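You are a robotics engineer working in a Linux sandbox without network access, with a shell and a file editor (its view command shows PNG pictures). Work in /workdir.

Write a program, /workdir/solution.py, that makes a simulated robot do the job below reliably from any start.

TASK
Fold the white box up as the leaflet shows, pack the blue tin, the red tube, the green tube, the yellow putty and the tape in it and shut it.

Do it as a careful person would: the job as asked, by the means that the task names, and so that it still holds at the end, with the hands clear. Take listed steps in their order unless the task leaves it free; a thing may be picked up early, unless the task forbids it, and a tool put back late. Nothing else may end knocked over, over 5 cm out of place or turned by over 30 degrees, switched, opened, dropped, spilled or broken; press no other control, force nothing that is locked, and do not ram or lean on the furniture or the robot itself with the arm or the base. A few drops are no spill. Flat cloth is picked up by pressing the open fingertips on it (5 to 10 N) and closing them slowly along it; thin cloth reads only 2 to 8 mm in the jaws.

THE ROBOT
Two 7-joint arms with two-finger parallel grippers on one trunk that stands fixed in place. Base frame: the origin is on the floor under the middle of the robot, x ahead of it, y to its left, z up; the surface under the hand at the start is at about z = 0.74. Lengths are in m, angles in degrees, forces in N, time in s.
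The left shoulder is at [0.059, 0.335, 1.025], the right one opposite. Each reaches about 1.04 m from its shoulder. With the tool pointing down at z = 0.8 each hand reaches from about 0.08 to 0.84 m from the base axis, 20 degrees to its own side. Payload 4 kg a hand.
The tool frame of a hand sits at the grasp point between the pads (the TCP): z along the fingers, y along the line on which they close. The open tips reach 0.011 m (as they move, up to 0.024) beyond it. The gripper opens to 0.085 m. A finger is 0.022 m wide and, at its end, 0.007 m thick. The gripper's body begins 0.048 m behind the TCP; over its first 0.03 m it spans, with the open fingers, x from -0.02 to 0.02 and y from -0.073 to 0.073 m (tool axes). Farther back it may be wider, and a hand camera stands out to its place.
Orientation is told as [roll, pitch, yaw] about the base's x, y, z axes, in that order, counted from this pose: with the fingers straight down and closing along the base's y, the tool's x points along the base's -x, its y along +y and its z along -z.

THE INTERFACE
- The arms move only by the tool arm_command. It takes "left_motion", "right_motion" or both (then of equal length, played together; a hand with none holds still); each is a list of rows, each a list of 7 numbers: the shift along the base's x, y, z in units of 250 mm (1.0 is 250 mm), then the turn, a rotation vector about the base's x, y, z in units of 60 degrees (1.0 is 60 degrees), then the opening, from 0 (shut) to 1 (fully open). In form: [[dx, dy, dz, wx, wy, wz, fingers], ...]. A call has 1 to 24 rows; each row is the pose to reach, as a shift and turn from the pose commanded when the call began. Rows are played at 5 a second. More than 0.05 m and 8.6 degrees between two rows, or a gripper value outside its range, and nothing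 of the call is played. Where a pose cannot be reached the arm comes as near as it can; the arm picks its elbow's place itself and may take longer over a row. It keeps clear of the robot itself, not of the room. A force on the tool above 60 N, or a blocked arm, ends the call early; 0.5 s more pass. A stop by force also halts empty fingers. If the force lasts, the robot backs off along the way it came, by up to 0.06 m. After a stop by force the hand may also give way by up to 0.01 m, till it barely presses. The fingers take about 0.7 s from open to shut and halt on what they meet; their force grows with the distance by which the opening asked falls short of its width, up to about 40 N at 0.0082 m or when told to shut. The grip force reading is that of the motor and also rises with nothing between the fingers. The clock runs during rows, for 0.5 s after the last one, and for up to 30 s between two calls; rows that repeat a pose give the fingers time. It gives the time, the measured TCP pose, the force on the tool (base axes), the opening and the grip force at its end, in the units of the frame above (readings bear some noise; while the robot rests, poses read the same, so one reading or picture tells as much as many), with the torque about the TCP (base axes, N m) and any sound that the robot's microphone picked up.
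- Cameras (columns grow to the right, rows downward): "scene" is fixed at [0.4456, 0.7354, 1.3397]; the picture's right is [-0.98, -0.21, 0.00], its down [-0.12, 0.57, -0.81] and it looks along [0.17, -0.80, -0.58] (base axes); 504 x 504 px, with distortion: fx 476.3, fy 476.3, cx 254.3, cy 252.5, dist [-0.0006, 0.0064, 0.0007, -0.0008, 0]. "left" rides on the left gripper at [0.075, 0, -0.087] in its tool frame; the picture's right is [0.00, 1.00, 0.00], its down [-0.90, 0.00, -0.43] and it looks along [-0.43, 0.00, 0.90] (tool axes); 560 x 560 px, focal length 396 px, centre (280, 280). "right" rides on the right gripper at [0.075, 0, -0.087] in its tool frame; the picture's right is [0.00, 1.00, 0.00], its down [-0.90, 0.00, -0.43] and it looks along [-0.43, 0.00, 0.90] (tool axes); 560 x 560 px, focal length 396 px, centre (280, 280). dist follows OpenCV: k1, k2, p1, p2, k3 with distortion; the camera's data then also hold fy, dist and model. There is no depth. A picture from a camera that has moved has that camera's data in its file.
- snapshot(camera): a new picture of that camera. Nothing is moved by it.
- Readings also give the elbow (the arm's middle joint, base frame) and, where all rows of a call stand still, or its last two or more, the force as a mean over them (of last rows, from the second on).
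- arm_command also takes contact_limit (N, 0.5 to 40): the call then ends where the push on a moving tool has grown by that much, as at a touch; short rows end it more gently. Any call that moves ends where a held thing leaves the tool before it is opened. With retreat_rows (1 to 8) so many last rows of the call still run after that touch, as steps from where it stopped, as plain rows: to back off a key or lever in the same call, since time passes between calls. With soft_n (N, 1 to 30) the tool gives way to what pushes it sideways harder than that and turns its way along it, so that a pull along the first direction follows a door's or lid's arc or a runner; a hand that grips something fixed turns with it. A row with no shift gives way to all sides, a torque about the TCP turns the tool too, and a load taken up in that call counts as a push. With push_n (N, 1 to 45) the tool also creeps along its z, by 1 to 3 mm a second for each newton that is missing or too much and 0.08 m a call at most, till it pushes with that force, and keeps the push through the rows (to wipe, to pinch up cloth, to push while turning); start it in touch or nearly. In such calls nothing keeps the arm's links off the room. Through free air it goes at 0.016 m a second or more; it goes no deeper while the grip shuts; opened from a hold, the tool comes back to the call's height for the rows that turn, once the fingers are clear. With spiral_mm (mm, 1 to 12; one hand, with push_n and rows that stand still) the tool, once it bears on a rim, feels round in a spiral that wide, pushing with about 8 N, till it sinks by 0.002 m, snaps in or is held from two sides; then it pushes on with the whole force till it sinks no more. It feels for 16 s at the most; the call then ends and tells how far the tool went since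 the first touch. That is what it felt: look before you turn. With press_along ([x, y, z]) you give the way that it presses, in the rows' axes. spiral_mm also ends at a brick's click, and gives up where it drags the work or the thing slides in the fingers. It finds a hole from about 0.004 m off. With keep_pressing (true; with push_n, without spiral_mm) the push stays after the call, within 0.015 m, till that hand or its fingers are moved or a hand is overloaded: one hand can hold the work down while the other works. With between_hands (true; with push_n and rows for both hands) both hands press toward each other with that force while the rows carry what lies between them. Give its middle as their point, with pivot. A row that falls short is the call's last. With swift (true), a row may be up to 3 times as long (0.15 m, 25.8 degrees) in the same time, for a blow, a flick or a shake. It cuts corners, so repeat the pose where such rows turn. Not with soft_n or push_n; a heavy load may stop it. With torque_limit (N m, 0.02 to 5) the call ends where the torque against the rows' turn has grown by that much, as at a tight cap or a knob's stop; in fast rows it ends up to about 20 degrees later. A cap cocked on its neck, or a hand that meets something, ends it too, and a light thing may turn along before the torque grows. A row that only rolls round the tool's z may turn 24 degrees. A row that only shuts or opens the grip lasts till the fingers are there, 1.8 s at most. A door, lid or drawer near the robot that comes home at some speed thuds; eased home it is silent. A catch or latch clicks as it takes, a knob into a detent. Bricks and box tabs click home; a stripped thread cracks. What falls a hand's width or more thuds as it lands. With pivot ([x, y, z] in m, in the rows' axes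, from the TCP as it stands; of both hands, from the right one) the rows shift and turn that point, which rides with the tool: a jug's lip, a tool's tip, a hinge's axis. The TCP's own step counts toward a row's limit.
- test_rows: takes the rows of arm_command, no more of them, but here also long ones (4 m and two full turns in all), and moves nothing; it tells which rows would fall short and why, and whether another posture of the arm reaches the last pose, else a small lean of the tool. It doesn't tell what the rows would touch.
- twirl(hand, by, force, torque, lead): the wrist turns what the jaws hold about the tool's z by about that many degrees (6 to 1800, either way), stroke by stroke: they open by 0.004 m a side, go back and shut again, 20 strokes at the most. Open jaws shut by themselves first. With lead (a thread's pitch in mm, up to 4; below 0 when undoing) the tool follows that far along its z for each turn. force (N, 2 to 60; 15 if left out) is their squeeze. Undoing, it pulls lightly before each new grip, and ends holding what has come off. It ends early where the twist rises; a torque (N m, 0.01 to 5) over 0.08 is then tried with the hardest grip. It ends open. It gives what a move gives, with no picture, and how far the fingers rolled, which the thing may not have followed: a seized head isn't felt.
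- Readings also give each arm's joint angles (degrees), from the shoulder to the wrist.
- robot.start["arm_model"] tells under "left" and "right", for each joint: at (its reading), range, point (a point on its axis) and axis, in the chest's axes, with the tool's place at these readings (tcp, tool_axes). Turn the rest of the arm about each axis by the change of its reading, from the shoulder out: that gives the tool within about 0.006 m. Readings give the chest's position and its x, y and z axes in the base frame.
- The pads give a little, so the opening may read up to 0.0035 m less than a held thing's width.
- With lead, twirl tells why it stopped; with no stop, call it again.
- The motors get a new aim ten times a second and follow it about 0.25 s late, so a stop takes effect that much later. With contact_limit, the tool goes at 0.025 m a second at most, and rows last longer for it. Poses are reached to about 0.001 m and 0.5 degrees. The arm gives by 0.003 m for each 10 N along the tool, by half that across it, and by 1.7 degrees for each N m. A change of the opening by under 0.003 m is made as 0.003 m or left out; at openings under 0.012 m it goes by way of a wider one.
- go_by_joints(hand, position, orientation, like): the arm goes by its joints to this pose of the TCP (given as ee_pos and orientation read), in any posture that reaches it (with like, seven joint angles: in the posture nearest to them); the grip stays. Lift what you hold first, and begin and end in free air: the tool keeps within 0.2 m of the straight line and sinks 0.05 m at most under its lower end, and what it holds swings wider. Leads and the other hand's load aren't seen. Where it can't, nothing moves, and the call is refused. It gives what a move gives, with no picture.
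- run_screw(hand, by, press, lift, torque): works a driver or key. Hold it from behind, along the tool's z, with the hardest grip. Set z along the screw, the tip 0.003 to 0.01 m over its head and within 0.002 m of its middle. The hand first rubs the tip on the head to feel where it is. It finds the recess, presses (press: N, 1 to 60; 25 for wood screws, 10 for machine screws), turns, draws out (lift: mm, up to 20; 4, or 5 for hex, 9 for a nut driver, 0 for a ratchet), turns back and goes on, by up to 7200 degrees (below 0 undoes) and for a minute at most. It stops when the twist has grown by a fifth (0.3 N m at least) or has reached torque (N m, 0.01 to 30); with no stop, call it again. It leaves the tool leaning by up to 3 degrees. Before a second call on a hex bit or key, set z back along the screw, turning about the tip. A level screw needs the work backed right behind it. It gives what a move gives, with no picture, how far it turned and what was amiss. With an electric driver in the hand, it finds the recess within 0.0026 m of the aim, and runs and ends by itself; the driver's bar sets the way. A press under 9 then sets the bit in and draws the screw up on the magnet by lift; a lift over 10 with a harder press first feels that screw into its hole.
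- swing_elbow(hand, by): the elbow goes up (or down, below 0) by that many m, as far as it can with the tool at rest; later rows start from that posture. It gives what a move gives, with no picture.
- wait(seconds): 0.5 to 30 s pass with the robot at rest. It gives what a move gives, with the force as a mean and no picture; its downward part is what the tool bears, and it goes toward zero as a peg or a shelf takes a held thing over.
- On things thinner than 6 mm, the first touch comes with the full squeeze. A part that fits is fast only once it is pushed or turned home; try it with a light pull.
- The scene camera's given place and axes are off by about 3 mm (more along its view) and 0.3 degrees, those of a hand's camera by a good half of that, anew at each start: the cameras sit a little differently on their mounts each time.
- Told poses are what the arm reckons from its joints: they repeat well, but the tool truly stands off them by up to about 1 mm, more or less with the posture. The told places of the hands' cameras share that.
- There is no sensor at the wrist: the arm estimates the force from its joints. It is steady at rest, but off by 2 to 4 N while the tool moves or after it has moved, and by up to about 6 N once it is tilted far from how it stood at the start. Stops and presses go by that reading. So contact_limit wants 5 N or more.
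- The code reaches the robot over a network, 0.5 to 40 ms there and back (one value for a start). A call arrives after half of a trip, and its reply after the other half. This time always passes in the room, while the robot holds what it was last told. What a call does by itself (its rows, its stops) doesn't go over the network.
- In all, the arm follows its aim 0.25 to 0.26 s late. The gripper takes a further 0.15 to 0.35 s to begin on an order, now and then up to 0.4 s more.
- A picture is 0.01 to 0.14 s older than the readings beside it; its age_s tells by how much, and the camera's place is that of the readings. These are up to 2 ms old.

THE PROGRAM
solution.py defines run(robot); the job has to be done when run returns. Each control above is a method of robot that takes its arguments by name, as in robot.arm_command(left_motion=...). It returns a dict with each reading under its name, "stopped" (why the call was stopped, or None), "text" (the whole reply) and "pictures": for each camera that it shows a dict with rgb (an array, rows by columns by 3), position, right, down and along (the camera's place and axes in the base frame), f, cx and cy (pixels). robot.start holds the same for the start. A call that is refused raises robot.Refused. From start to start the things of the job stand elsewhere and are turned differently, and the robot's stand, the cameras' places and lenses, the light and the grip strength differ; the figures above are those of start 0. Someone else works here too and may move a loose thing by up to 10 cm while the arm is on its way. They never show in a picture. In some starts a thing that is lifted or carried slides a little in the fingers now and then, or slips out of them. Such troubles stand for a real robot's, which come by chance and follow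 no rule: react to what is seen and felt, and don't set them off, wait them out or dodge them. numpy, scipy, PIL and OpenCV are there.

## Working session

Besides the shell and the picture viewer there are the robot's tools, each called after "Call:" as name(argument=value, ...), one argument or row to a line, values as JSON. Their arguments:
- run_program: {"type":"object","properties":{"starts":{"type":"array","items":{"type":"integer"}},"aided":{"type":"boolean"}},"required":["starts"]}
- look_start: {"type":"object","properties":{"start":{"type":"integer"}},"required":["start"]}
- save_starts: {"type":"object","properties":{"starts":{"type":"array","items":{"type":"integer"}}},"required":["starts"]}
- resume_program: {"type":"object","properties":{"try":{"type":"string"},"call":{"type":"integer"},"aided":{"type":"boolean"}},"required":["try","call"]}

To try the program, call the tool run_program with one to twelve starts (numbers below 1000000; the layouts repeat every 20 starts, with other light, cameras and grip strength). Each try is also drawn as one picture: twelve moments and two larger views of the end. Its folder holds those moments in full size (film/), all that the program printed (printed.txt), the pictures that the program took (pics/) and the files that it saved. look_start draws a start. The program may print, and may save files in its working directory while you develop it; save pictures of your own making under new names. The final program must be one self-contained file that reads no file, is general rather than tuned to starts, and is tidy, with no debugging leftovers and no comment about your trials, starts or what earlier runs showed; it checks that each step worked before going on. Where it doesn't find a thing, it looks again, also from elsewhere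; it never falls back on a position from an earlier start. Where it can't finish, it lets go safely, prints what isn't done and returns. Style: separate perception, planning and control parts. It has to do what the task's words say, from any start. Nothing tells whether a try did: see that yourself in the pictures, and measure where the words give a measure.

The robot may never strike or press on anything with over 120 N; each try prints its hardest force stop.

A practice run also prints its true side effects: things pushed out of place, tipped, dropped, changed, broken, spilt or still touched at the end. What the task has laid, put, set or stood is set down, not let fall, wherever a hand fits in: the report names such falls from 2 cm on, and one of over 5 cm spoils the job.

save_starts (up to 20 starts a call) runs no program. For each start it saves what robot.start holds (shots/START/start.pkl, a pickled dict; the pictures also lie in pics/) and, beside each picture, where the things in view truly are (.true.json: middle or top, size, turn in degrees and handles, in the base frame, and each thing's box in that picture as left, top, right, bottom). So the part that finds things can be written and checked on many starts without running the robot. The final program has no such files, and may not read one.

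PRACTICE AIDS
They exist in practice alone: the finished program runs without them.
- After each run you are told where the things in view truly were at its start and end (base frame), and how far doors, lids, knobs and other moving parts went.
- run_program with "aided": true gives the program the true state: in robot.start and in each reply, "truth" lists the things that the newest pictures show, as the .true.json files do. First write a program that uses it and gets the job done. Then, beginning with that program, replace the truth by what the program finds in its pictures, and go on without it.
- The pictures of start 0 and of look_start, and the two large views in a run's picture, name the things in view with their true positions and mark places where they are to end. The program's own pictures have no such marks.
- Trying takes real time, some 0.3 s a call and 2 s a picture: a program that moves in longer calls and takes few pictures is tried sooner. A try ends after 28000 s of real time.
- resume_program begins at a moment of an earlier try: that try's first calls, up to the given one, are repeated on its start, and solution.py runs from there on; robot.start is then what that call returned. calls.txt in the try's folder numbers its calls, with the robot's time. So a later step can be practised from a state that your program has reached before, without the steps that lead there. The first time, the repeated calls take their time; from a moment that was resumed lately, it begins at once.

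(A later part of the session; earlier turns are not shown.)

```bash
cd /workdir; cat snap/src_033/50_job.py
```

```text
# ======================================================================================
# The job
# ======================================================================================

OVER = 75.0
HOLD_FORCE = 24.0
SLOTS = {'blue tin': (28, -19, CARD), 'red tube': (24, 36, CARD), 'green tube': (24, -19, CARD + 18),
         'yellow putty': (-47, 34, CARD), 'tape': (-44, -21, CARD)}
WIDTHS = {'blue tin': 50, 'red tube': 28, 'green tube': 28, 'yellow putty': 32, 'tape': 46}
AWAY = {'left': 180.0, 'right': -180.0}


class Job:
    """The steps.  They are written for a lid that lies to the robot's right."""

    def __init__(self, arms):
        self.arms = arms
        self.box = None
        self.edge = None

    # ---- small moves

    def lift(self, z=OVER, hands=HANDS):
        self.arms.move(STEADY, **{hand: self.arms.aim[hand].raised(max(z, self.arms.aim[hand].z))
                                  for hand in hands})

    def hover(self, z=OVER, **poses):
        """Up to height z, then across to over the poses."""
        self.lift(z, [hand for hand in poses])
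        self.arms.move(**{hand: pose.raised(z) for hand, pose in poses.items()})

    def lean_over_edge(self, hand, pose, z):
        """Leans a hand toward the robot in stages, with the elbow kept up and so away from the trunk."""
        for share in (0.3, 0.7, 1.0):
            self.hover(z, **{hand: pose._replace(lean_x=pose.lean_x * share)})
            self.arms.raise_elbow(hand)

    def crease(self, hand, name, place, depth, posture, top, dwell=0.0, first=0.0, floor=1.5, back=70.0):
        """Pushes a panel round its crease to the top angle, holds it there and lets it come back."""
        box, arms = self.box, self.arms
        posture = box.pose(0, 0, 0, *posture)
        path = fold_path(box, name, place, posture, depth, first, top, floor)
        start = outside(box, name, path[0])
        if floor < 0:
            self.lean_over_edge(hand, start, OVER)
        else:
            self.hover(**{hand: start})
        arms.move(STEADY, **{hand: [start, start] + path + [path[-1]] * 2})
        show(arms, name)
        if dwell:
            arms.wait(dwell)
        arms.move(STEADY, **{hand: fold_path(box, name, place, posture, depth, top, back, floor)})
        self.lift(hands=[hand])
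        self.box = box.folded({name: (0.62 if dwell else 0.55) * min(top, 142) - 5})
        show(arms, '  rest')

    def tip_up(self, holder, hold, lifter, grip, name, angle):
        """Holds a flap down and lifts the rest of the blank by its overhanging edge."""
        box, arms = self.box, self.arms
        posture = box.pose(0, 0, 0, AWAY[lifter], (20, 0))
        path = tip_path(box, name, grip, posture, steps(-2, angle, 3))
        start = path[0].shifted(box.way(14, 0))
        self.hover(45, **{holder: hold})
        self.lean_over_edge(lifter, start, 45)
        arms.press(holder, hold, HOLD_FORCE)
        arms.move(STEADY, **{lifter: [start, start] + path + [path[-1]] * 2})
        show(arms, 'tip ' + name); snap(arms, 'scene')
        arms.wait(8)
        middle = len(path) // 2
        arms.move(STEADY, **{lifter: path[:middle:-1]})
        eased = np.linspace(arms.aim[holder].z, CARD + 4, middle + 1)
        arms.move(STEADY, **{lifter: path[middle::-1], holder: [arms.aim[holder].raised(z) for z in eased]})
        show(arms, '  down')
        arms.move(STEADY, **{lifter: start, holder: arms.aim[holder].shifted(UP * 15)})
        self.lift(40)
        self.look()
        show(arms, '  rest')

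    # ---- steps

    def slide_to_edge(self):
        goal = Box(self.edge + 92, 15, 180)
        spots = {'left': (-20, -30, (-5, -5)), 'right': (-20, 200, (-5, 5))}
        for _ in range(4):
            box = self.box
            if np.hypot(box.x - goal.x, box.y - goal.y) < 5 and abs(wrapped(box.yaw - goal.yaw)) < 1.5:
                return
            poses = {hand: box.pose(u, v, 0, AWAY[hand], lean) for hand, (u, v, lean) in spots.items()}
            self.hover(40, **poses)
            for hand in HANDS:
                self.arms.press(hand, poses[hand], 8)
            aim = Box(box.x + 1.2 * (goal.x - box.x), box.y + 1.2 * (goal.y - box.y),
                      box.yaw + 1.2 * wrapped(goal.yaw - box.yaw))
            self.arms.move(STEADY, **{hand: aim.pose(u, v, self.arms.aim[hand].z, AWAY[hand], lean)
                                      for hand, (u, v, lean) in spots.items()})
            self.lift(40)
            self.box = Box(goal.x, goal.y, goal.yaw, box.folds)
            self.look()

    def loosen_far(self):
        hold = self.box.pose(-98, 126, 0, -180, (2, 0), FULL_OPENING)
        self.tip_up('right', hold, 'left', 45, 'far side', 58)

    def loosen_flap(self):
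        self.tip_up('right', self.box.pose(0, 277, 0, -180, (-10, 0)), 'left', 45, 'flap', 55)

    def loosen_wing(self):
        self.hold('right', -10, 225, (-25, 12))
        self.crease('left', 'near wing', (77.1, 198), 9, (180, (20, 0)), 62, 5, first=-8, floor=-40, back=10)
        self.hover(left=self.box.pose(130, 45, 0, 180, (15, 0)), right=self.arms.aim['right'])
        self.look()

    def loosen_inner(self):
        self.hover(left=self.box.pose(40, -100, 0, 180), right=self.box.pose(0, 200, 0, -180))
        self.tip_up('left', self.box.pose(0, -141, 0, 180, (-10, 0)), 'right', 30, 'inner wall', 58)

    def hold(self, hand, u, v, lean, force=HOLD_FORCE):
        pose = self.box.pose(u, v, 0, AWAY[hand], lean)
        self.hover(**{hand: pose})
        self.arms.press(hand, pose, force)

    def fold_sides(self):
        self.hold('left', -12, -50, (-22, -12))
        self.crease('right', 'near side', (81.2, 10), 10, (-180, (20, 0)), 147, 30, first=-8, floor=-40)
        self.hover(left=self.box.pose(5, -40, 0, 180, (0, -22)), right=self.box.pose(40, 120, 0, -180, (0, 15)))
        self.hold('left', 5, -40, (0, -22))
        self.crease('right', 'far side', (-81.2, 40), 10, (-180, (-6, 18)), 147, 30)

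    def fold_ears(self):
        for side, sign in (('far', -1), ('near', 1)):
            self.sweep_ear('right', side + ' back ear', sign, 5)
        self.hover(left=self.box.pose(0, -120, 0, 180, (-10, -8)), right=self.box.pose(0, 30, 0, -180, (-5, 33)))
        self.hold('right', 0, 30, (-5, 33))
        for side, sign in (('far', -1), ('near', 1)):
            self.sweep_ear('left', side + ' front ear', sign, -3)

    def sweep_ear(self, hand, name, sign, lean):
        self.crease(hand, name, (sign * 96, np.sign(lean) * 72.7), 16, (AWAY[hand], (-2, lean)), 145, 8, first=-12)

    def fold_front(self):
        box, arms = self.box, self.arms
        scoop = box.pose(0, 0, 0, 180, (0, -33), 44)
        path = fold_path(box, 'front wall', (0, -75.7), scoop, 14, 0, 40, end='inner wall', scoop=True)
        start = path[0].shifted(box.way(0, -12))
        self.hover(left=start)
        arms.move(STEADY, left=[start, start] + path)
        show(arms, 'front 0')
        stations = [(30, 40, -33, 40), (60, 45, -33, 30), (80, 50, -30, 24), (80, 70, -25, 20), (82, 95, -20, 0), (84, 120, -10, 0), (84, 140, 0, 0), (84, 155, 5, 0)]
        for k in range(len(stations) - 1):
            arms.move(STEADY, left=roll_path(box, stations[k:k + 2], 11))
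            show(arms, 'roll %d %d' % stations[k + 1][:2])
        snap(arms, 'scene')
        arms.wait(5)
        arms.move(STEADY, left=roll_path(box, [stations[-1], (80, 120, -10, 0), (70, 100, -15, 0), (55, 80, -20, 0)], 11))
        self.lift(115, ['left'])
        show(arms, 'rest')

    def tuck_front(self):
        box, arms = self.box, self.arms
        stations = [(50, 85, -25), (75, 90, -15), (88, 100, -5), (90, 130, 0), (90, 160, 0), (90, 178, 0)]
        start = tuck_path(box, stations[:1], 15)[0]
        self.hover(115, left=start)
        for k in range(len(stations) - 1):
            path = tuck_path(box, stations[k:k + 2], 15)
            arms.move(STEADY, left=path + path[-1:])
            show(arms, 'tuck %d %d w%.0f/%.1f' % (*stations[k + 1][:2], path[-1].opening, arms.width('left')))

    def seat_tabs(self):
        box, arms = self.box, self.arms
        pinch = arms.aim['left'].opened(0)
        loose = pinch.opened(12.5).shifted(box.way(0, 1.5) + UP * 2)
        top = box.pose(52, -71, 0, -180, (20, 0))
        self.hover(right=box.pose(52, 0, 0, -180, (15, 20)))
        self.hover(right=top)
        arms.move(SLOW, left=[loose] * 4)
        arms.heard = ''
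        arms.move(3.0, right=[top.raised(46)] * 2)
        show(arms, 'press')
        arms.move(SLOW, left=[pinch] * 4)
        arms.move(SLOW, left=[loose] * 4)
        show(arms, 'clicks %d' % arms.heard.count('click'))
        self.lift(hands=['right'])
        self.box = box.folded({'front wall': 90, 'wall top': 90, 'inner wall': 90})

    def shift_tray(self):
        arms = self.arms
        goal = Box(self.edge + 120, 155, 180, self.box.folds)
        self.hover(right=self.box.pose(20, 200, 0, -180))
        grip = self.box.pose(-42, -72.8, 24, 180, (-22, 0), 14)
        arms.move(SLOW, left=[grip] + [grip.opened(0)] * 3)
        arms.move(STEADY, left=goal.pose(-42, -72.8, 24, 180, (-22, 0), 0))
        arms.jaws('left', 25)
        self.lift()
        self.box = goal
        show(arms, 'shifted')

    def scoop(self, hand, name, end, depth, top, back, dwell=0.0):
        """Pushes a low edge up and round with the pad of the leaning hand's outer finger."""
        box, arms = self.box, self.arms
        outward = PANELS[name].outward
        posture = box.pose(0, 0, 0, AWAY[hand], (0, 33 * outward[1]), 44)
        path = fold_path(box, name, PANELS[name].hinge, posture, depth, 0, top, end=end, scoop=True)
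        start = path[0].shifted(box.way(*outward) * 12)
        self.hover(**{hand: start})
        arms.move(STEADY, **{hand: [start, start] + path + path[-1:]})
        show(arms, name); snap(arms, 'scene')
        if dwell:
            arms.wait(dwell)
        return path[:int(len(path) * back / top):-1]

    def fold_back(self):
        arms = self.arms
        self.hover(left=self.box.pose(0, 10, 0, 180, (0, -22)), right=self.box.pose(0, 320, 0, -180, (0, 33)))
        self.hold('left', 0, 10, (0, -22))
        way_back = self.scoop('right', 'back wall', 'flap', 18, 103, 35)
        arms.move(STEADY, right=way_back[::3] + [way_back[-1].shifted(self.box.way(0, 40))])
        self.lift(hands=['left'])
        self.box = self.box.folded({'back wall': 48})
        show(arms, 'rest')

    def fold_lid_flaps(self):
        box, arms = self.box, self.arms
        hold = box.pose(0, 138, 0, 180, (-3, -24))
        path = [hold.at(box.folded({'back wall': back}).point(0, 140, 'lid') + UP * 6) for back in steps(75, 0)]
        self.hover(left=path[0])
        arms.move(STEADY, left=path)
        arms.press('left', hold, HOLD_FORCE)
        show(arms, 'pressed'); snap(arms, 'scene')
        self.box = box.folded({'back wall': 0, 'lid': 0})
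        self.crease('right', 'near wing', (77.1, 210), 9, (-180, (4, 9)), 148, 15)
        self.crease('right', 'far wing', (-77.1, 225), 9, (-180, (-4, 18)), 143, 15)
        arms.move(STEADY, right=self.scoop('right', 'flap', 'flap', 10, 105, 35))
        self.hover(right=box.pose(0, 340, 0, -180, (0, 20)))
        arms.move(STEADY, left=path[::-1])
        self.box = box
        show(arms, 'rest')

    def pack(self):
        arms, box = self.arms, self.box
        for name, (u, v, z) in SLOTS.items():
            x, y, yaw = self.find(name)
            width = WIDTHS[name]
            hand = 'left' if y > 0 else 'right'
            other = HANDS[1 - HANDS.index(hand)]
            self.hover(150, **{other: Pose(self.edge + 130, {'left': 400, 'right': -250}[other], 0, AWAY[other])})
            grip = Pose(x, y, 4, AWAY[hand] + wrapped(yaw, 180), opening=width + 26)
            self.hover(150, **{hand: grip})
            arms.move(**{hand: [grip.raised(70)] * 2}); snap(arms, hand)
            arms.move(STEADY, **{hand: [grip] + [grip.opened(width - 12)] * 3})
            print(name, 'width', arms.width(hand), arms._reading(hand, 'grasp_force'))
            arms.carrying = True
            place = box.pose(u, v, z + 4, AWAY[hand], opening=width - 12)
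            self.lift(50, [hand]); snap(arms, hand)
            arms.move(**{hand: [arms.aim[hand].raised(150), place.raised(150), place.raised(70)]})
            arms.move(STEADY, **{hand: [place.shifted(UP * 6), place, place]})
            arms.carrying = False
            show(arms, name)
            arms.jaws(hand, width + 5)
            self.lift(hands=[hand]); snap(arms, hand)

    def shut_lid(self):
        box, arms = self.box, self.arms

        def on_lid(back, lid, reach, lean):
            hand = box.pose(0, 0, 0, -180, (0, lean))
            return against(box.folded({'back wall': back, 'lid': lid}), 'lid', 0, 124.3 + reach, hand)

        stop = against(box, 'front wall', 0, -105, box.pose(0, 0, 0, 270, (0, -35)))
        start = on_lid(12, 0, 122, 38)
        self.hover(150, left=stop.shifted(box.way(0, -20)), right=start.shifted(box.way(0, 60)))
        arms.move(left=stop.shifted(box.way(0, -20)), right=start.shifted(box.way(0, 60)))
        arms.move(STEADY, left=stop, right=start)
        stations = [(12, 0, 122, 38), (50, 0, 120, 35), (90, 0, 105, 32), (90, 15, 90, 30), (90, 32, 70, 28), (90, 45, 58, 28), (90, 60, 55, 26)]
        arms.move(STEADY, right=[on_lid(*row) for row in between(stations, 5)])
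        show(arms, 'lid 60')
        held = arms.aim['right']
        arms.move(STEADY, right=[pad_at(held.opened(w), box.way(0, -1), held.tip) for w in steps(0, 68, 5)] + [astride_hinge(box, 61)] * 2)
        show(arms, 'astride'); snap(arms, 'right')
        start = on_flap(box, 64, 36, 22)
        away = stop.shifted(box.way(0, -45))
        arms.move(STEADY, left=[away, away.raised(start.z + 10), start.shifted(UP * 10), start])
        arms.move(STEADY, right=[astride_hinge(box, 65)] * 2)
        show(arms, 'ready'); snap(arms, 'left')
        for a, b in ((40, 70), (70, 90), (90, 108)):
            arms.move(SLOW, left=[on_flap(box, 65, flap, 22) for flap in steps(a, b)])
            show(arms, 'flap %d' % b)
        snap(arms, 'left')
        for lid, flap in ((70, 107), (74, 105), (78, 102)):
            arms.move(SLOW, left=[on_flap(box, lid, flap, 22)] * 2, right=[astride_hinge(box, lid)] * 2)
            show(arms, 'in %d' % lid)
        snap(arms, 'left')
        arms.move(SLOW, left=arms.aim['left'].shifted(box.way(0, -20) + UP * 10))
        show(arms, 'flap free')
        for lid in (84, 88, 92):
            arms.move(SLOW, right=[astride_hinge(box, lid)] * 2)
            show(arms, 'shut %d' % lid)
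        arms.press('left', box.pose(0, -58, 0, 270, (0, -22)), 12, 50)
        show(arms, 'pressed')
        arms.move(STEADY, right=arms.aim['right'].shifted(box.way(0, 6) + UP * 4))
        self.lift(120)
        show(arms, 'rest')
        arms.wait(20)
        show(arms, 'rest'); snap(arms, 'left')
```

```bash
cd /workdir; for f in dev/harness.py dev/build.sh dev/log.sh dev/dry.py dev/drystub.py dev/pt.py dev/mont.py dev/e3.py dev/stages.py dev/kin.py; do echo "#### $f"; cat $f; done; ls runs | tail -8; ls runs/033* | head; ls shots | head -30
```

```text
#### dev/harness.py
# ---------------- dev harness
import time as _time
from scipy.spatial import cKDTree
from scipy.optimize import least_squares as _lsq
np.set_printoptions(precision=1, suppress=True, linewidth=200)
_log = open('log.txt', 'w')
def print(*a, **k):
    _log.write(' '.join(str(x) for x in a) + '\n'); _log.flush()
TRUTH = {}
def _boxpts(x0, x1, y0, y1, s0, s1, d=8):
    g = np.array(np.meshgrid(*[np.linspace(a, b, int(np.ceil((b - a) / d)) + 1) for a, b in ((x0, x1), (y0, y1), (s0, s1))])).reshape(3, -1).T
    on = np.isin(g[:, 0], (x0, x1)) | np.isin(g[:, 1], (y0, y1)) | np.isin(g[:, 2], (s0, s1))
    return g[on]
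def _cyl(r, s0, s1): return np.array([(r * np.cos(a), r * np.sin(a), s) for a in np.linspace(0, 6.28, 32) for s in np.arange(s0, s1, 10.)])
_BODY = np.vstack([_cyl(40, 72, 160), _cyl(46, 160, 385), _boxpts(40, 97, -25, 25, 98, 128), _boxpts(-65, 0, -30, 30, 110, 160), _boxpts(0, 85, -45, 45, 166, 215)])
def hand_points(p):
    w = p.opening; sb = tip_setback(w); pts = [_BODY]
    for s, y, x in [(6 + sb, 11.5 + w / 2, 11), (20 + sb, 11.5 + w / 2, 11), (36 + sb, 14 + w / 2, 11), (50 + sb / 2, 33 + w * .45, 14), (62, 41 + w * .37, 20), (75, 49 + w * .28, 20), (88, 56 + w * .2, 20), (100, 63 + w * .1, 20), (112, 60, 20)]:
        pts.append(np.array([(a * x, b * y, s) for a in (-1, 0, 1) for b in (-1, 1, -.8, .8)]))
    P = np.vstack(pts) * [1, 1, -1]
    return P @ p.axes.T + p.tip
def hand_gap(a, b): return cKDTree(hand_points(a)).query(hand_points(b))[0].min()
_play0 = Arms._play
def _play(self, rows):
    gaps = [hand_gap(*[r.get(h, self.aim[h]) for h in HANDS]) for r in rows]
    if min(gaps) < 14: print('   ~~ hand gap %.0f at row %d/%d' % (min(gaps), np.argmin(gaps), len(rows)), {h: np.array(p) for h, p in rows[int(np.argmin(gaps))].items()})
    try: return _play0(self, rows)
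    finally:
        CALLS[0] += 1
        note(self.reply)
        JLOG.append(({h: [tuple(r[h]) for r in rows] for h in rows[0]}, {h: self._reading(h, 'joint angles') for h in HANDS})); _pickle.dump(JLOG, open('jlog.pkl', 'wb'))
        extra = [l for l in self.reply['text'].split('\n') if not l.startswith(('clock', 'left_', 'right_', 'chest', 'left joints allow', 'right joints allow', 'truth'))]
        if extra: print('   !!', ' / '.join(extra)[:400])
Arms._play = _play
CALLS = [0]; JLOG = []
import pickle as _pickle
def note(r):
    for t in r.get('truth', []) or []: TRUTH[t['name']] = t
def _tname(n, flip):
    a, b = ('right', 'left') if flip > 0 else ('left', 'right')
    n = n.replace('near', a).replace('far', b).replace(' wing', ' lid wing')
    return 'white box ' + {'flap': 'lid flap'}.get(n, n)
def true_box(arms):
    f = arms.flip; t = TRUTH['white box']
    folds = {n: TRUTH[_tname(n, f[1])]['now'] for n in PANELS if _tname(n, f[1]) in TRUTH}
    c = np.array(t['centre']) * f * 1000
    yaw = t['yaw'] if f[1] > 0 else 180 - t['yaw']
    b = Box(c[0], c[1], yaw % 360, folds)
    if t['tilt'] < 1:
        def res(q):
            bb = Box(*q, folds); out = [q[0] - c[0], q[1] - c[1]]
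            for n in folds:
                tt = TRUTH[_tname(n, f[1])]; P = PANELS[n]
                d = np.array(tt['pivot']) * f * 1000 - UP * TABLE_Z - bb.point(*P.hinge, P.parent)
                if 'ear' in n or 'wing' in n:
                    ax = np.array(tt['axis']) * f; d = d - ax * (d @ ax)
                out += list(d[:2])
            return out
        b = Box(*_lsq(res, [b.x, b.y, b.yaw], loss='soft_l1').x, folds)
    b.tilt = t['tilt']
    return b
def snap(arms, cam):
    r = arms.robot.snapshot(camera=cam if cam == 'scene' else arms._real(cam)); note(r); CALLS[0] += 1
def _abbr(n): return {'front wall': 'FRONT', 'back wall': 'BACK', 'wall top': 'TOP', 'inner wall': 'INNER'}.get(n) or (''.join(w[0] for w in n.split()).upper() if ' ' in n else n.upper())
def show(arms, tag=''):
    b = true_box(arms)
    print('%-14s' % tag, ' '.join('%s%s F%s' % (h[0].upper(), b.local(arms.measured(h).tip).round(), (turn(UP, -b.yaw) @ arms.force(h)).round()) for h in HANDS).replace('. ', ' ').replace('.]', ']').replace('  ', ' ').replace('  ', ' '),
          ' '.join('%s=%.0f' % (_abbr(n), a) for n, a in b.folds.items() if abs(a) > 0.9), 'box %.1f %.1f %.1f/%g' % (b.x, b.y, b.yaw, b.tilt), 't=%.0f' % arms.reply['clock'])
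    return b
def begin(robot):
    note(robot.start); arms = Arms(robot)
    for h in HANDS:
        if arms.aim[h].opening < 2.5: arms.aim[h] = arms.aim[h].opened(0.0)
    JLOG.append(({}, {h: arms._reading(h, 'joint angles') for h in HANDS}))
    return arms
def aided_job(robot, edge=250.8):
    Job.look = lambda self, *a, **k: setattr(self, 'box', true_box(self.arms))
    Job.find = lambda self, n: (TRUTH[n]['centre'][0] * 1000, TRUTH[n]['centre'][1] * 1000, 0 if n == 'tape' else TRUTH[n]['yaw'])
    job = Job(begin(robot)); job.edge = edge; job.look(); show(job.arms, 'begin')
    return job
def stages(job, names):
    for n in names.split():
        print('==', n, 'call', CALLS[0])
        try: getattr(job, n)()
        except Trouble as e: print('TROUBLE', e); show(job.arms); break
    print('== end call', CALLS[0])
def panel_points(box, names=None, d=5.0):
    out = []
    for n in names or PANELS:
        o = np.array(PANELS[n].outline, np.float32); lo, hi = o.min(0), o.max(0)
        g = [(x, y) for x in np.linspace(lo[0], hi[0], int((hi[0] - lo[0]) / d) + 2) for y in np.linspace(lo[1], hi[1], int((hi[1] - lo[1]) / d) + 2) if cv2.pointPolygonTest(o, (float(x), float(y)), True) > -0.1]
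        R, s = box.frame(n); out.append(np.array(g) @ R[:, :2].T + s)
    return np.vstack(out)
def body_gap(pose, box, names=None):
    P = hand_points(pose); P = P[(pose.tip - P) @ pose.axes[:, 2] > 42]
    return cKDTree(panel_points(box, names)).query(P)[0].min()
#### dev/build.sh
#!/bin/bash
cd /workdir; cat src/[0-5]*.py dev/harness.py $1 > solution.py; python3 -c "import ast;ast.parse(open('solution.py').read())"
#### dev/log.sh
d=$(ls -d /workdir/runs/* | tail -1); f=$(find $d -name log.txt); cut -c1-${1:-200} $f; tail -5 $d/printed.txt
#### dev/dry.py
"""offline dry run: python3 dev/dry.py [edges]"""
import sys, os, glob, pickle; sys.path.insert(0, '/workdir/dev')
import numpy as np
from kin import ARM, target, Rot
os.chdir('/workdir/tmp')
G = {}
exec(''.join(open(f).read() for f in sorted(glob.glob('/workdir/src/[0-5]*.py'))) + open('/workdir/dev/harness.py').read(), G)
def seg(p, q): return np.linspace(p, q, 12)
class Fake:
    def __init__(s):
        st = pickle.load(open('/workdir/shots/9/start.pkl', 'rb'))
        s.q = {h: np.radians(st[h + '_joint angles']) for h in ARM}; s.g = {h: 1.0 for h in ARM}; s.t = 0; s.n = 0
        s.cmd = {h: ARM[h].fk(s.q[h])[:2] for h in ARM}; s.reset(); s.start = s.reply()
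    def reset(s): s.m = dict(err=0, mast=999, arms=999, hands=999, j4=0, j6=0, j7=0, xmax=0, low=999, sing=99)
    def reply(s):
        r = dict(stopped=None, text='', clock=s.t); s.n += 1
        for h in ARM:
            p, R = s.cmd[h]; r[h + '_ee_pos'] = p; r[h + '_orientation'] = Rot.from_matrix(R @ np.diag([-1, 1, -1])).as_euler('xyz', degrees=True)
            r[h + '_width'] = s.g[h] * .085; r[h + '_joint angles'] = np.degrees(s.q[h]); r[h + '_elbow'] = ARM[h].fk(s.q[h])[2][3]
            r[h + '_contact_force'] = [0, 0, max(0, 741.5 - (p[2] + R[2, 2] * .024) * 1000) * 2.7]; r[h + '_grasp_force'] = 0
        return r
    def check(s):
        L = {}; H = {}; m = s.m
        for h in ARM:
            x, R, P, A = ARM[h].fk(s.q[h]); L[h] = np.vstack([seg(P[1], P[3]), seg(P[3], P[5])]) * 1000
            m['mast'] = min(m['mast'], np.hypot(L[h][:, 0] + 80, L[h][:, 1]).min() - 70)
            q = np.degrees(s.q[h]); m['j4'] = max(m['j4'], q[3]); m['j6'] = max(m['j6'], abs(q[5])); m['j7'] = max(m['j7'], abs(q[6])); m['sing'] = min(m['sing'], abs(q[5]))
            class P_: opening = s.g[h] * 85; axes = R; tip = x * 1000 + R[:, 2] * 24 - [0, 0, 740]
            H[h] = G['hand_points'](P_); body = H[h][:len(G['_BODY'])]
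            m['xmax'] = max(m['xmax'], (H[h][:, 0] - 0.35 * H[h][:, 2])[H[h][:, 2] < 290].max() if (H[h][:, 2] < 290).any() else 0); m['low'] = min(m['low'], body[:, 2].min())
        d = np.linalg.norm(L['left'][:, None] - L['right'], axis=2).min() - 100
        for h, o in (('left', 'right'), ('right', 'left')): d = min(d, G['cKDTree'](H[h] + [0, 0, 740]).query(L[o])[0].min() - 50)
        m['arms'] = min(m['arms'], d); m['hands'] = min(m['hands'], G['cKDTree'](H['left']).query(H['right'])[0].min())
    def arm_command(s, **k):
        rows = {h: k[h + '_motion'] for h in ARM if h + '_motion' in k}; base = dict(s.cmd)
        for i in range(len(next(iter(rows.values())))):
            for h in rows:
                r = np.array(rows[h][i]); new = (base[h][0] + r[:3] * .25, Rot.from_rotvec(r[3:6] * 60, degrees=True).as_matrix() @ base[h][1]); s.g[h] = r[6]
                assert np.linalg.norm(new[0] - s.cmd[h][0]) < .05 and Rot.from_matrix(new[1] @ s.cmd[h][1].T).magnitude() < np.radians(8.6)
                s.cmd[h] = new; s.q[h], e = ARM[h].ik(s.q[h], *new, it=10); s.m['err'] = max(s.m['err'], e)
            s.check(); s.t += .2
        s.t += .5
        return s.reply()
    def wait(s, seconds): s.t += seconds; return s.reply()
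    def swing_elbow(s, hand, by):
        A = ARM[hand]; z0 = A.fk(s.q[hand])[2][3][2]
        for _ in range(150):
            x, r, P, X = A.fk(s.q[hand]); J = np.vstack([np.cross(X, x - P).T, X.T]); n = np.linalg.svd(J)[2][-1]
            c = [A.ik(s.q[hand] + d * n * .03, *s.cmd[hand]) for d in (-1, 1)]; z = [A.fk(q)[2][3][2] * np.sign(by) - (e > .3) for q, e in c]
            if max(z) <= P[3][2] * np.sign(by) or abs(P[3][2] - z0) >= abs(by): break
            s.q[hand] = c[int(np.argmax(z))][0]; s.check()
        s.t += 2
        return s.reply()
if __name__ == '__main__':
    import builtins
    G['print'] = lambda *a, **k: None; G['show'] = lambda *a: None; G['snap'] = lambda *a: None
    G['Arms']._play = G['_play0']
    exec(open('/workdir/dev/drystub.py').read(), G)
    res = {}
    for edge in [float(x) for x in sys.argv[1].split(',')] if len(sys.argv) > 1 else (238, 320, 425):
        f = Fake(); job = G['dry_job'](f, edge)
        for st in G['DRY_STAGES']:
            f.reset(); getattr(job, st)(); f.m['xmax'] -= edge; res.setdefault(st, []).append(dict(f.m))
        builtins.print('edge', edge, 'time %.0f calls %d' % (f.t, f.n))
    for st, ms in res.items():
        builtins.print('%-16s' % st, ' '.join('%s %s' % (k, '/'.join('%.0f' % m[k] for m in ms)) for k in ms[0]))
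#### dev/drystub.py
DRY_STAGES = 'slide_to_edge loosen_wing loosen_far loosen_flap loosen_inner fold_sides fold_ears fold_front tuck_front seat_tabs shift_tray fold_back fold_lid_flaps pack shut_lid'.split()
def dry_job(f, edge):
    Job.look = lambda self, *a, **k: self.box
    Job.find = lambda self, n: (edge + 150, {'b': 340, 'r': 290}.get(n[0], -300), 20)
    job = Job(Arms(f)); job.edge = edge; job.box = Box(edge + 200, 60, 180)
    return job
#### dev/pt.py
"""perception test helpers"""
import sys, glob, json, pickle, time; sys.path.insert(0, '/workdir/tmp')
exec(''.join(open(f).read() for f in sorted(glob.glob('/workdir/src/[0-3]*.py'))))
from rect import loadpic
from truth import load
np.set_printoptions(precision=1, suppress=True, linewidth=200)
def overlay(view, pic, box, things=()):
    im = np.clip(pic['rgb'] * (150 / np.percentile(pic['rgb'], 70)), 0, 255).astype(np.uint8)[..., ::-1].copy()
    ch, ends, out, found = outline_matches(box, view, 3); px = rim_pixels(box, view)[0]
    for p in px: cv2.circle(im, tuple(np.round(p * 16).astype(int)), 8, (255, 0, 0), -1, shift=4)
    for i, e, f in zip(ch, ends, found):
        good = f and np.linalg.norm(e - px[i]) < 2
        cv2.circle(im, tuple(np.round(px[i] * 16).astype(int)), 20, (0, 200, 0) if good else (0, 0, 255), -1, shift=4)
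    for t in things:
        if t: cv2.polylines(im, [cv2.convexHull(np.round(view.pixels(t.placed(t.kind.shape))).astype(np.int32))], True, (255, 255, 0))
    return im
#### dev/mont.py
import sys, glob
from PIL import Image, ImageDraw
run=sorted(glob.glob('/workdir/runs/*'))[-1] if sys.argv[1]=='last' else glob.glob('/workdir/runs/'+sys.argv[1]+'*')[0]
pat=sys.argv[2] if len(sys.argv)>2 else ''
fs=[f for f in sorted(glob.glob(run+'/pics/*.png')) if not f.split('/')[-1].startswith('000') and pat in f.split('/')[-1]]
if len(sys.argv)>3: fs=eval('fs['+sys.argv[3]+']')
n=len(fs); c=min(n,3 if n<=9 else 4); S=int(sys.argv[4]) if len(sys.argv)>4 else (500 if c<=3 else 400)
W=Image.new('RGB',(c*S,((n+c-1)//c)*S))
for i,f in enumerate(fs):
    im=Image.open(f).resize((S,S),Image.LANCZOS).point(lambda v:int(255*(v/255)**0.75)); ImageDraw.Draw(im).text((3,3),f.split('/')[-1],fill=(255,255,0)); W.paste(im,((i%c)*S,(i//c)*S))
W.save('/workdir/tmp/m.png'); print(run,n)
#### dev/e3.py
def run(robot):
    arms = begin(robot)
    def shots():
        for h in HANDS: snap(arms, h)
    arms.move(left=Pose(340, 230, 330, 0, opening=85), right=Pose(340, -230, 330, 0, opening=85)); shots()
    snap(arms, 'scene')
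    arms.move(left=Pose(500, 150, 280, 180, -15, 0, opening=85), right=Pose(500, -150, 280, -180, -15, 0, opening=85)); shots()
    _pickle.dump(TRUTH, open('truth.pkl', 'wb'))
#### dev/stages.py
EDGE = 250.8
CLEAR = 75.0
def see(a):
    return true_box(a)

def lift(a, z=CLEAR, hands=HANDS):
    a.move(STEADY, **{h: a.aim[h].raised(max(z, a.aim[h].z)) for h in hands})

def drag(a, goal):
    for i in range(4):
        box = see(a)
        if np.hypot(box.x - goal.x, box.y - goal.y) < 4 and abs(wrapped(box.yaw - goal.yaw)) < 1: break
        spots = {'left': (-20, -30, (0, -10)), 'right': (-20, 200, (0, 10))}
        poses = {h: box.pose(u, v, 20, 0, lean) for h, (u, v, lean) in spots.items()}
        a.move(**poses)
        for h in HANDS: a.press(h, poses[h], 8)
        g = 1.15
        aim = Box(box.x + g * (goal.x - box.x), box.y + g * (goal.y - box.y), box.yaw + g * wrapped(goal.yaw - box.yaw))
        a.move(STEADY, **{h: aim.pose(u, v, a.aim[h].z, 0, lean) for h, (u, v, lean) in spots.items()})
        show(a, 'dragged')
        lift(a, 20)

def lift_far(a):
    box = see(a)
    hold = box.pose(-98, 126, 30, -180, (2, 0), 85)
    path = sweep(box.point(-81.2, 50), box.way(1, 0), UP, 211.2, 203, box.pose(0, 0, 0, 0, (25, -8)), steps(-3, 58, 4), floor=-40)
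    start = path[0].shifted(box.way(8, 0))
    a.move(left=start.raised(30), right=hold)
    a.press('right', hold, 22); show(a, 'hold')
    a.move(STEADY, left=[start, path[0]]); show(a, 'under')
    a.move(STEADY, left=path[:8]); show(a, 'half')
    a.move(STEADY, left=path[8:]); show(a, 'up'); snap(a, 'scene')
    a.move(STEADY, left=path[:4:-1]); show(a, 'down')
    a.move(STEADY, left=a.aim['left'].shifted(box.way(25, 0)))
    a.move(2.0, right=a.aim['right'].shifted(UP * 22)); show(a, 'eased')
    lift(a)

def crease(a, hand, box, name, place, radius, pose, top, dwell, floor=2.0, first=0, over=CLEAR, back=70, length=None):
    path = fold_path(box, name, place, radius, pose, steps(first, top), floor, length)
    outward = box.frame(PANELS[name].parent)[0] @ [*PANELS[name].outward, 0.0]
    start = path[0].shifted(outward * 5)
    a.move(**{hand: [a.aim[hand].raised(over), start.raised(over), start.raised(over)]})
    a.move(STEADY, **{hand: [start, start] + path + [path[-1]] * 2}); show(a, name)
    if dwell: a.wait(dwell)
    a.move(STEADY, **{hand: fold_path(box, name, place, radius, pose, steps(top, back, 12), floor, length)}); 
    lift(a, over, [hand]); show(a, '  rest')

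def sides(a):
    box = see(a)
    hold = box.pose(0, -35, CLEAR, 0, (0, -25))
    a.move(left=hold, right=box.pose(-120, 40, CLEAR, -180, (-10, 20)))
    a.press('left', hold, 22)
    crease(a, 'right', box, 'far side', (-81.2, 35), 38, box.pose(0, 0, 0, -180, (-10, 20)), 150, 30)
    crease(a, 'right', box, 'near side', (81.2, 35), 40, box.pose(0, 0, 0, -180, (25, 15)), 150, 30, floor=-40, first=-8)
    snap(a, 'scene')
#### dev/kin.py
import numpy as np, pickle
from scipy.spatial.transform import Rotation as Rot
_m = pickle.load(open('/workdir/shots/9/start.pkl', 'rb'))['arm_model']
CH = np.array([0, 0, 1.0248])
def _rot(a, t):
    K = np.array([[0, -a[2], a[1]], [a[2], 0, -a[0]], [-a[1], a[0], 0]]); return np.eye(3) + np.sin(t) * K + (1 - np.cos(t)) * K @ K
class Arm:
    def __init__(s, h):
        m = _m[h]; s.at = np.radians(m['at']); s.P = np.array(m['point']) + CH; s.A = np.array(m['axis']); s.A /= np.linalg.norm(s.A, axis=1)[:, None]
        s.tcp = np.array(m['tcp']) + CH; s.R = Rot.from_matrix(np.array(m['tool_axes']).T).as_matrix(); s.lim = np.radians(m['range'])
    def fk(s, q):
        R = np.eye(3); t = np.zeros(3); P = []; A = []
        for i in range(7):
            P.append(R @ s.P[i] + t); A.append(R @ s.A[i])
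            r = _rot(s.A[i], q[i] - s.at[i]); t = t + R @ (s.P[i] - r @ s.P[i]); R = R @ r
        return R @ s.tcp + t, R @ s.R, np.array(P), np.array(A)
    def ik(s, q, p, R, W=np.ones(7), pull=0.0, home=None, it=6):
        for k in range(it):
            x, r, P, A = s.fk(q)
            e = np.r_[p - x, Rot.from_matrix(R @ r.T).as_rotvec()]
            if np.abs(e).max() < 1e-4 and k: break
            J = np.vstack([np.cross(A, x - P).T, A.T]); w = W.copy()
            for _ in range(3):
                Jp = (J * w).T @ np.linalg.inv((J * w) @ J.T + 1e-5 * np.eye(6)); dq = Jp @ e
                if k == 0 and pull: dq = dq + (np.eye(7) - Jp @ J) @ (home - q) * pull
                bad = ((q + dq < s.lim[:, 0]) | (q + dq > s.lim[:, 1])) & (w > 1e-6)
                if not bad.any(): break
                w = np.where(bad, 1e-7, w)
            q = np.clip(q + dq * min(1, 0.2 / max(np.abs(dq).max(), 1e-9)), s.lim[:, 0], s.lim[:, 1])
        x, r, P, A = s.fk(q)
        return q, np.linalg.norm(p - x) * 1000 + np.degrees(Rot.from_matrix(R @ r.T).magnitude())
ARM = {h: Arm(h) for h in ('left', 'right')}
def target(pose):
    lean = Rot.from_rotvec([-pose[5], pose[4], 0], degrees=True).as_matrix(); R = lean @ _rot([0, 0, 1], np.radians(pose[3])) @ np.diag([-1., 1, -1])
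    return (np.array(pose[:3]) + [0, 0, 740] - R[:, 2] * 24) / 1000, R
if __name__ == '__main__':
    import glob
    np.set_printoptions(precision=0, suppress=True, linewidth=200)
    L = pickle.load(open(glob.glob('/workdir/runs/019*/**/jlog.pkl', recursive=True)[0], 'rb'))
    for h in ('left',):
        for i in range(1, 33):
            q = np.radians(L[i - 1][1][h])
            for pose in L[i][0].get(h, []): q, err = ARM[h].ik(q, *target(pose))
            print(L[i][1][h], np.degrees(q) - L[i][1][h], '%.1f' % err)
029_start9
030_start9
031_start9
032_start9
033_start9
034_start20
034_start21
034_start22
calls.txt
film
film.png
jlog.pkl
log.txt
pics
printed.txt
solution.py
0
1
10
11
12
13
14
15
16
17
18
19
2
3
4
5
6
7
8
9
```

```bash
cd /workdir; cat runs/033_start9/log.txt | cut -c1-220 | head -80; cat dev/e1.py; cat runs/030_start9/log.txt | cut -c1-220 | head -60
```

```text
begin          L[ -8 -245 150] F[-0 0 0] R[-43 -21 5] F[ 0 -0 0] FRONT=89 TOP=88 INNER=91 BACK=23 NS=89 NFE=90 NBE=84 FS=89 FFE=90 FBE=82 box 372.3 155.7 180.1/0 t=679
== shut_lid call 0
lid 60         L[ -0 -86 30] F[ 2 -1 0] R[ 0 29 78] F[0 1 1] FRONT=89 TOP=88 INNER=91 BACK=90 LID=59 FLAP=52 NS=89 NFE=90 NBE=84 NW=88 FS=89 FFE=90 FBE=82 FW=87 box 372.4 155.8 180.2/0 t=699
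astride        L[ 0 -86 30] F[ 1 -1 0] R[ 0 49 53] F[ 1 -1 2] FRONT=89 TOP=88 INNER=92 BACK=90 LID=60 FLAP=52 NS=89 NFE=90 NBE=90 NW=88 FS=89 FFE=90 FBE=90 FW=87 box 372.5 155.8 180.2/0 t=704
ready          L[ -0 -84 104] F[-1 0 0] R[ 1 49 51] F[ 2 2 -1] FRONT=89 TOP=88 INNER=92 BACK=90 LID=63 FLAP=53 NS=89 NFE=90 NBE=90 NW=88 FS=89 FFE=90 FBE=90 FW=87 box 372.4 156.1 180.2/0 t=709
flap 70        L[ -0 -79 91] F[1 0 1] R[ 1 49 51] F[ 2 1 -2] FRONT=89 TOP=88 INNER=92 BACK=89 LID=66 FLAP=71 NS=89 NFE=90 NBE=90 NW=88 FS=89 FFE=90 FBE=90 FW=87 box 372.4 156.1 180.2/0 t=710
flap 90        L[ -0 -73 86] F[ 0 -3 2] R[ 1 49 51] F[ 2 2 -2] FRONT=89 TOP=88 INNER=92 BACK=88 LID=67 FLAP=90 NS=89 NFE=90 NBE=90 NW=88 FS=89 FFE=90 FBE=90 FW=87 box 372.4 156.0 180.2/0 t=712
flap 108       L[ -0 -67 84] F[ 1 -4 1] R[ 1 49 51] F[ 2 3 -3] FRONT=89 TOP=88 INNER=92 BACK=88 LID=67 FLAP=103 NS=89 NFE=90 NBE=89 NW=88 FS=89 FFE=90 FBE=89 FW=87 box 372.4 156.1 180.2/0 t=713
in 70          L[ -0 -70 72] F[ 0 -2 2] R[ 0 48 49] F[ 1 4 -1] FRONT=89 TOP=88 INNER=92 BACK=88 LID=72 FLAP=105 NS=89 NFE=90 NBE=89 NW=88 FS=89 FFE=90 FBE=89 FW=87 box 372.4 156.1 180.2/0 t=714
in 74          L[ -0 -72 62] F[-1 -2 3] R[ 1 48 46] F[ 1 2 -0] FRONT=89 TOP=88 INNER=92 BACK=88 LID=76 FLAP=102 NS=89 NFE=90 NBE=89 NW=88 FS=89 FFE=90 FBE=89 FW=87 box 372.4 156.1 180.2/0 t=715
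in 78          L[ -0 -74 53] F[ 0 -3 2] R[ 1 47 44] F[2 2 0] FRONT=89 TOP=88 INNER=92 BACK=89 LID=79 FLAP=101 NS=89 NFE=90 NBE=90 NW=88 FS=89 FFE=90 FBE=90 FW=87 box 372.3 156.1 180.1/0 t=717
flap free      L[ -0 -93 62] F[ 1 2 -0] R[ 1 47 44] F[1 1 1] FRONT=89 TOP=88 INNER=92 BACK=88 LID=79 FLAP=95 NS=89 NFE=90 NBE=90 NW=88 FS=89 FFE=90 FBE=90 FW=87 box 372.4 156.6 180.2/0 t=718
shut 84        L[ -0 -93 62] F[ 2 2 -0] R[ 0 46 42] F[ 1 1 -0] FRONT=89 TOP=88 INNER=92 BACK=89 LID=85 FLAP=94 NS=89 NFE=90 NBE=90 NW=88 FS=89 FFE=90 FBE=90 FW=88 box 372.4 156.6 180.2/0 t=720
shut 88        L[ -0 -93 62] F[ 2 2 -0] R[ 1 45 40] F[1 1 2] FRONT=89 TOP=88 INNER=92 BACK=89 LID=88 FLAP=91 NS=89 NFE=90 NBE=90 NW=88 FS=89 FFE=90 FBE=90 FW=88 box 372.4 156.6 180.2/0 t=721
shut 92        L[ -0 -93 62] F[ 2 2 -0] R[ 1 46 39] F[ 0 -0 2] FRONT=89 TOP=88 INNER=92 BACK=89 LID=92 FLAP=88 NS=89 NFE=90 NBE=90 NW=88 FS=89 FFE=90 FBE=90 FW=88 box 372.4 156.8 180.2/0 t=722
pressed        L[ -1 -57 48] F[1 1 6] R[ 0 47 38] F[-0 -0 0] FRONT=90 TOP=88 INNER=92 BACK=88 LID=94 FLAP=84 NS=90 NFE=90 NBE=90 NW=88 FS=90 FFE=90 FBE=90 FW=88 box 372.4 156.8 180.2/0 t=725
rest           L[ -1 -56 120] F[ 1 1 -1] R[ 1 52 120] F[ 1 -0 -1] FRONT=90 TOP=88 INNER=92 BACK=88 LID=94 FLAP=85 NS=90 NFE=90 NBE=90 NW=88 FS=90 FFE=90 FBE=90 FW=88 box 372.4 156.8 180.2/0 t=728
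rest           L[ -0 -56 120] F[ 0 1 -1] R[ 1 52 120] F[ 1 -1 -1] FRONT=90 TOP=88 INNER=92 BACK=88 LID=94 FLAP=85 NS=90 NFE=90 NBE=90 NW=88 FS=90 FFE=90 FBE=90 FW=88 box 372.4 156.8 180.2/0 t=748
== end call 29
def run(robot):
    b = Bot(robot); B = b.B = Box(b.truth['white box']); b.show()
    RL = b.R['left']
    b.go(left=[tip(B.P(-20, -50, 30), RL), tip(B.P(-60, -100, 30), RL), tip(B.P(-60, -100, 6), RL), tip(B.P(-60, -100, 0), RL)], step=0.01); b.show()
    ex, ey = B.V(1, 0, 0), B.V(0, 1, 0)
    R = rot(ex, 25) @ tool(B.V(0, 0, -1), x=B.V(1, 0, 0))
    def pose(a, r=38):
        C = B.P(81.2 + r * np.cos(np.radians(a)) + 1 * np.sin(np.radians(a)), 30, 0.8 + r * np.sin(np.radians(a)) - np.cos(np.radians(a)))
        return tip(C + R[:, 0] * 0.011 + [0, 0, 0.002], R)
    def cyc(a, wait=0):
        b.go(right=[pose(x) for x in np.linspace(60, a, 12)] + [pose(a)]); b.show('to %d' % a, ['right'])
        if wait: b.last = robot.wait(seconds=wait)
        b.go(right=[pose(x) for x in np.linspace(a, 55, 12)]); b.show('  free', ['right'])
    cyc(125); cyc(125); cyc(125, 30); cyc(125)
    for a in (145, 155, 165, 172, 178): cyc(a)
    b.snap('scene'); b.snap('right'); b.show()
begin          L[-42 -73 24] F[ 2 -1 9] R[ 0 31 3] F[ 4 2 18] FRONT=90 TOP=57 INNER=123 NS=88 NFE=90 NBE=84 FS=88 FFE=90 FBE=82 box 364.7 17.7 179.0/0 t=428
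== seat_tabs call 0
press          L[-43 -72 21] F[-2 -4 1] R[ 51 -72 55] F[ 5 7 34] FRONT=89 TOP=75 INNER=98 BACK=-2 NS=88 NFE=90 NBE=84 FS=88 FFE=90 FBE=82 box 364.0 19.0 179.0/3 t=438
   !! heard: click, click
clicks 2       L[-43 -76 21] F[ 0 -3 -1] R[ 51 -75 52] F[ 1 3 25] FRONT=90 TOP=92 INNER=89 BACK=-3 NS=89 NFE=90 NBE=84 FS=89 FFE=90 FBE=82 box 360.0 16.0 176.0/9 t=441
== look call 9
== shift_tray call 9
shifted        L[-43 -72 71] F[ 1 -0 -1] R[ 43 281 68] F[ 0 -2 -2] FRONT=89 TOP=88 INNER=91 FLAP=16 NS=89 NFE=90 NBE=84 NW=34 FS=89 FFE=90 FBE=82 box 370.2 100.4 180.3/0 t=452
== look call 15
== fold_wings call 15
far wing       L[ 12 140 3] F[ 4 -4 28] R[-61 225 11] F[-3 -2 2] FRONT=89 TOP=88 INNER=91 FLAP=16 NS=89 NFE=90 NBE=84 NW=34 FS=89 FFE=90 FBE=82 FW=161 box 370.6 100.5 180.3/0 t=468
  rest         L[ 12 140 3] F[ 4 -4 28] R[-101 224 68] F[ 1 0 -2] FRONT=89 TOP=88 INNER=91 FLAP=16 NS=89 NFE=90 NBE=84 NW=34 FS=89 FFE=90 FBE=82 FW=97 box 370.9 100.2 180.3/0 t=488
near wing      L[ 63 187 14] F[3 0 3] R[-29 250 5] F[ 6 3 36] FRONT=89 TOP=88 INNER=91 FLAP=16 NS=89 NFE=90 NBE=84 NW=154 FS=89 FFE=90 FBE=82 FW=97 box 371.0 100.7 180.3/0 t=505
  rest         L[103 187 72] F[-0 1 -1] R[-29 250 5] F[ 6 3 36] FRONT=89 TOP=88 INNER=91 FLAP=16 NS=89 NFE=90 NBE=84 NW=92 FS=89 FFE=90 FBE=82 FW=97 box 371.1 100.8 180.4/0 t=525
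== look call 39
== fold_flap call 39
flap           L[ 0 165 3] F[ 3 -4 26] R[ 0 241 33] F[2 6 0] FRONT=89 TOP=88 INNER=91 FLAP=105 NS=89 NFE=90 NBE=84 NW=92 FS=89 FFE=90 FBE=82 FW=97 box 371.2 100.6 180.4/0 t=538
rest           L[ 0 165 71] F[ 1 0 -1] R[ -0 270 67] F[ 2 0 -2] FRONT=89 TOP=88 INNER=91 FLAP=53 NS=89 NFE=90 NBE=84 NW=92 FS=89 FFE=90 FBE=82 FW=97 box 371.1 101.2 180.4/0 t=542
== end call 48
```

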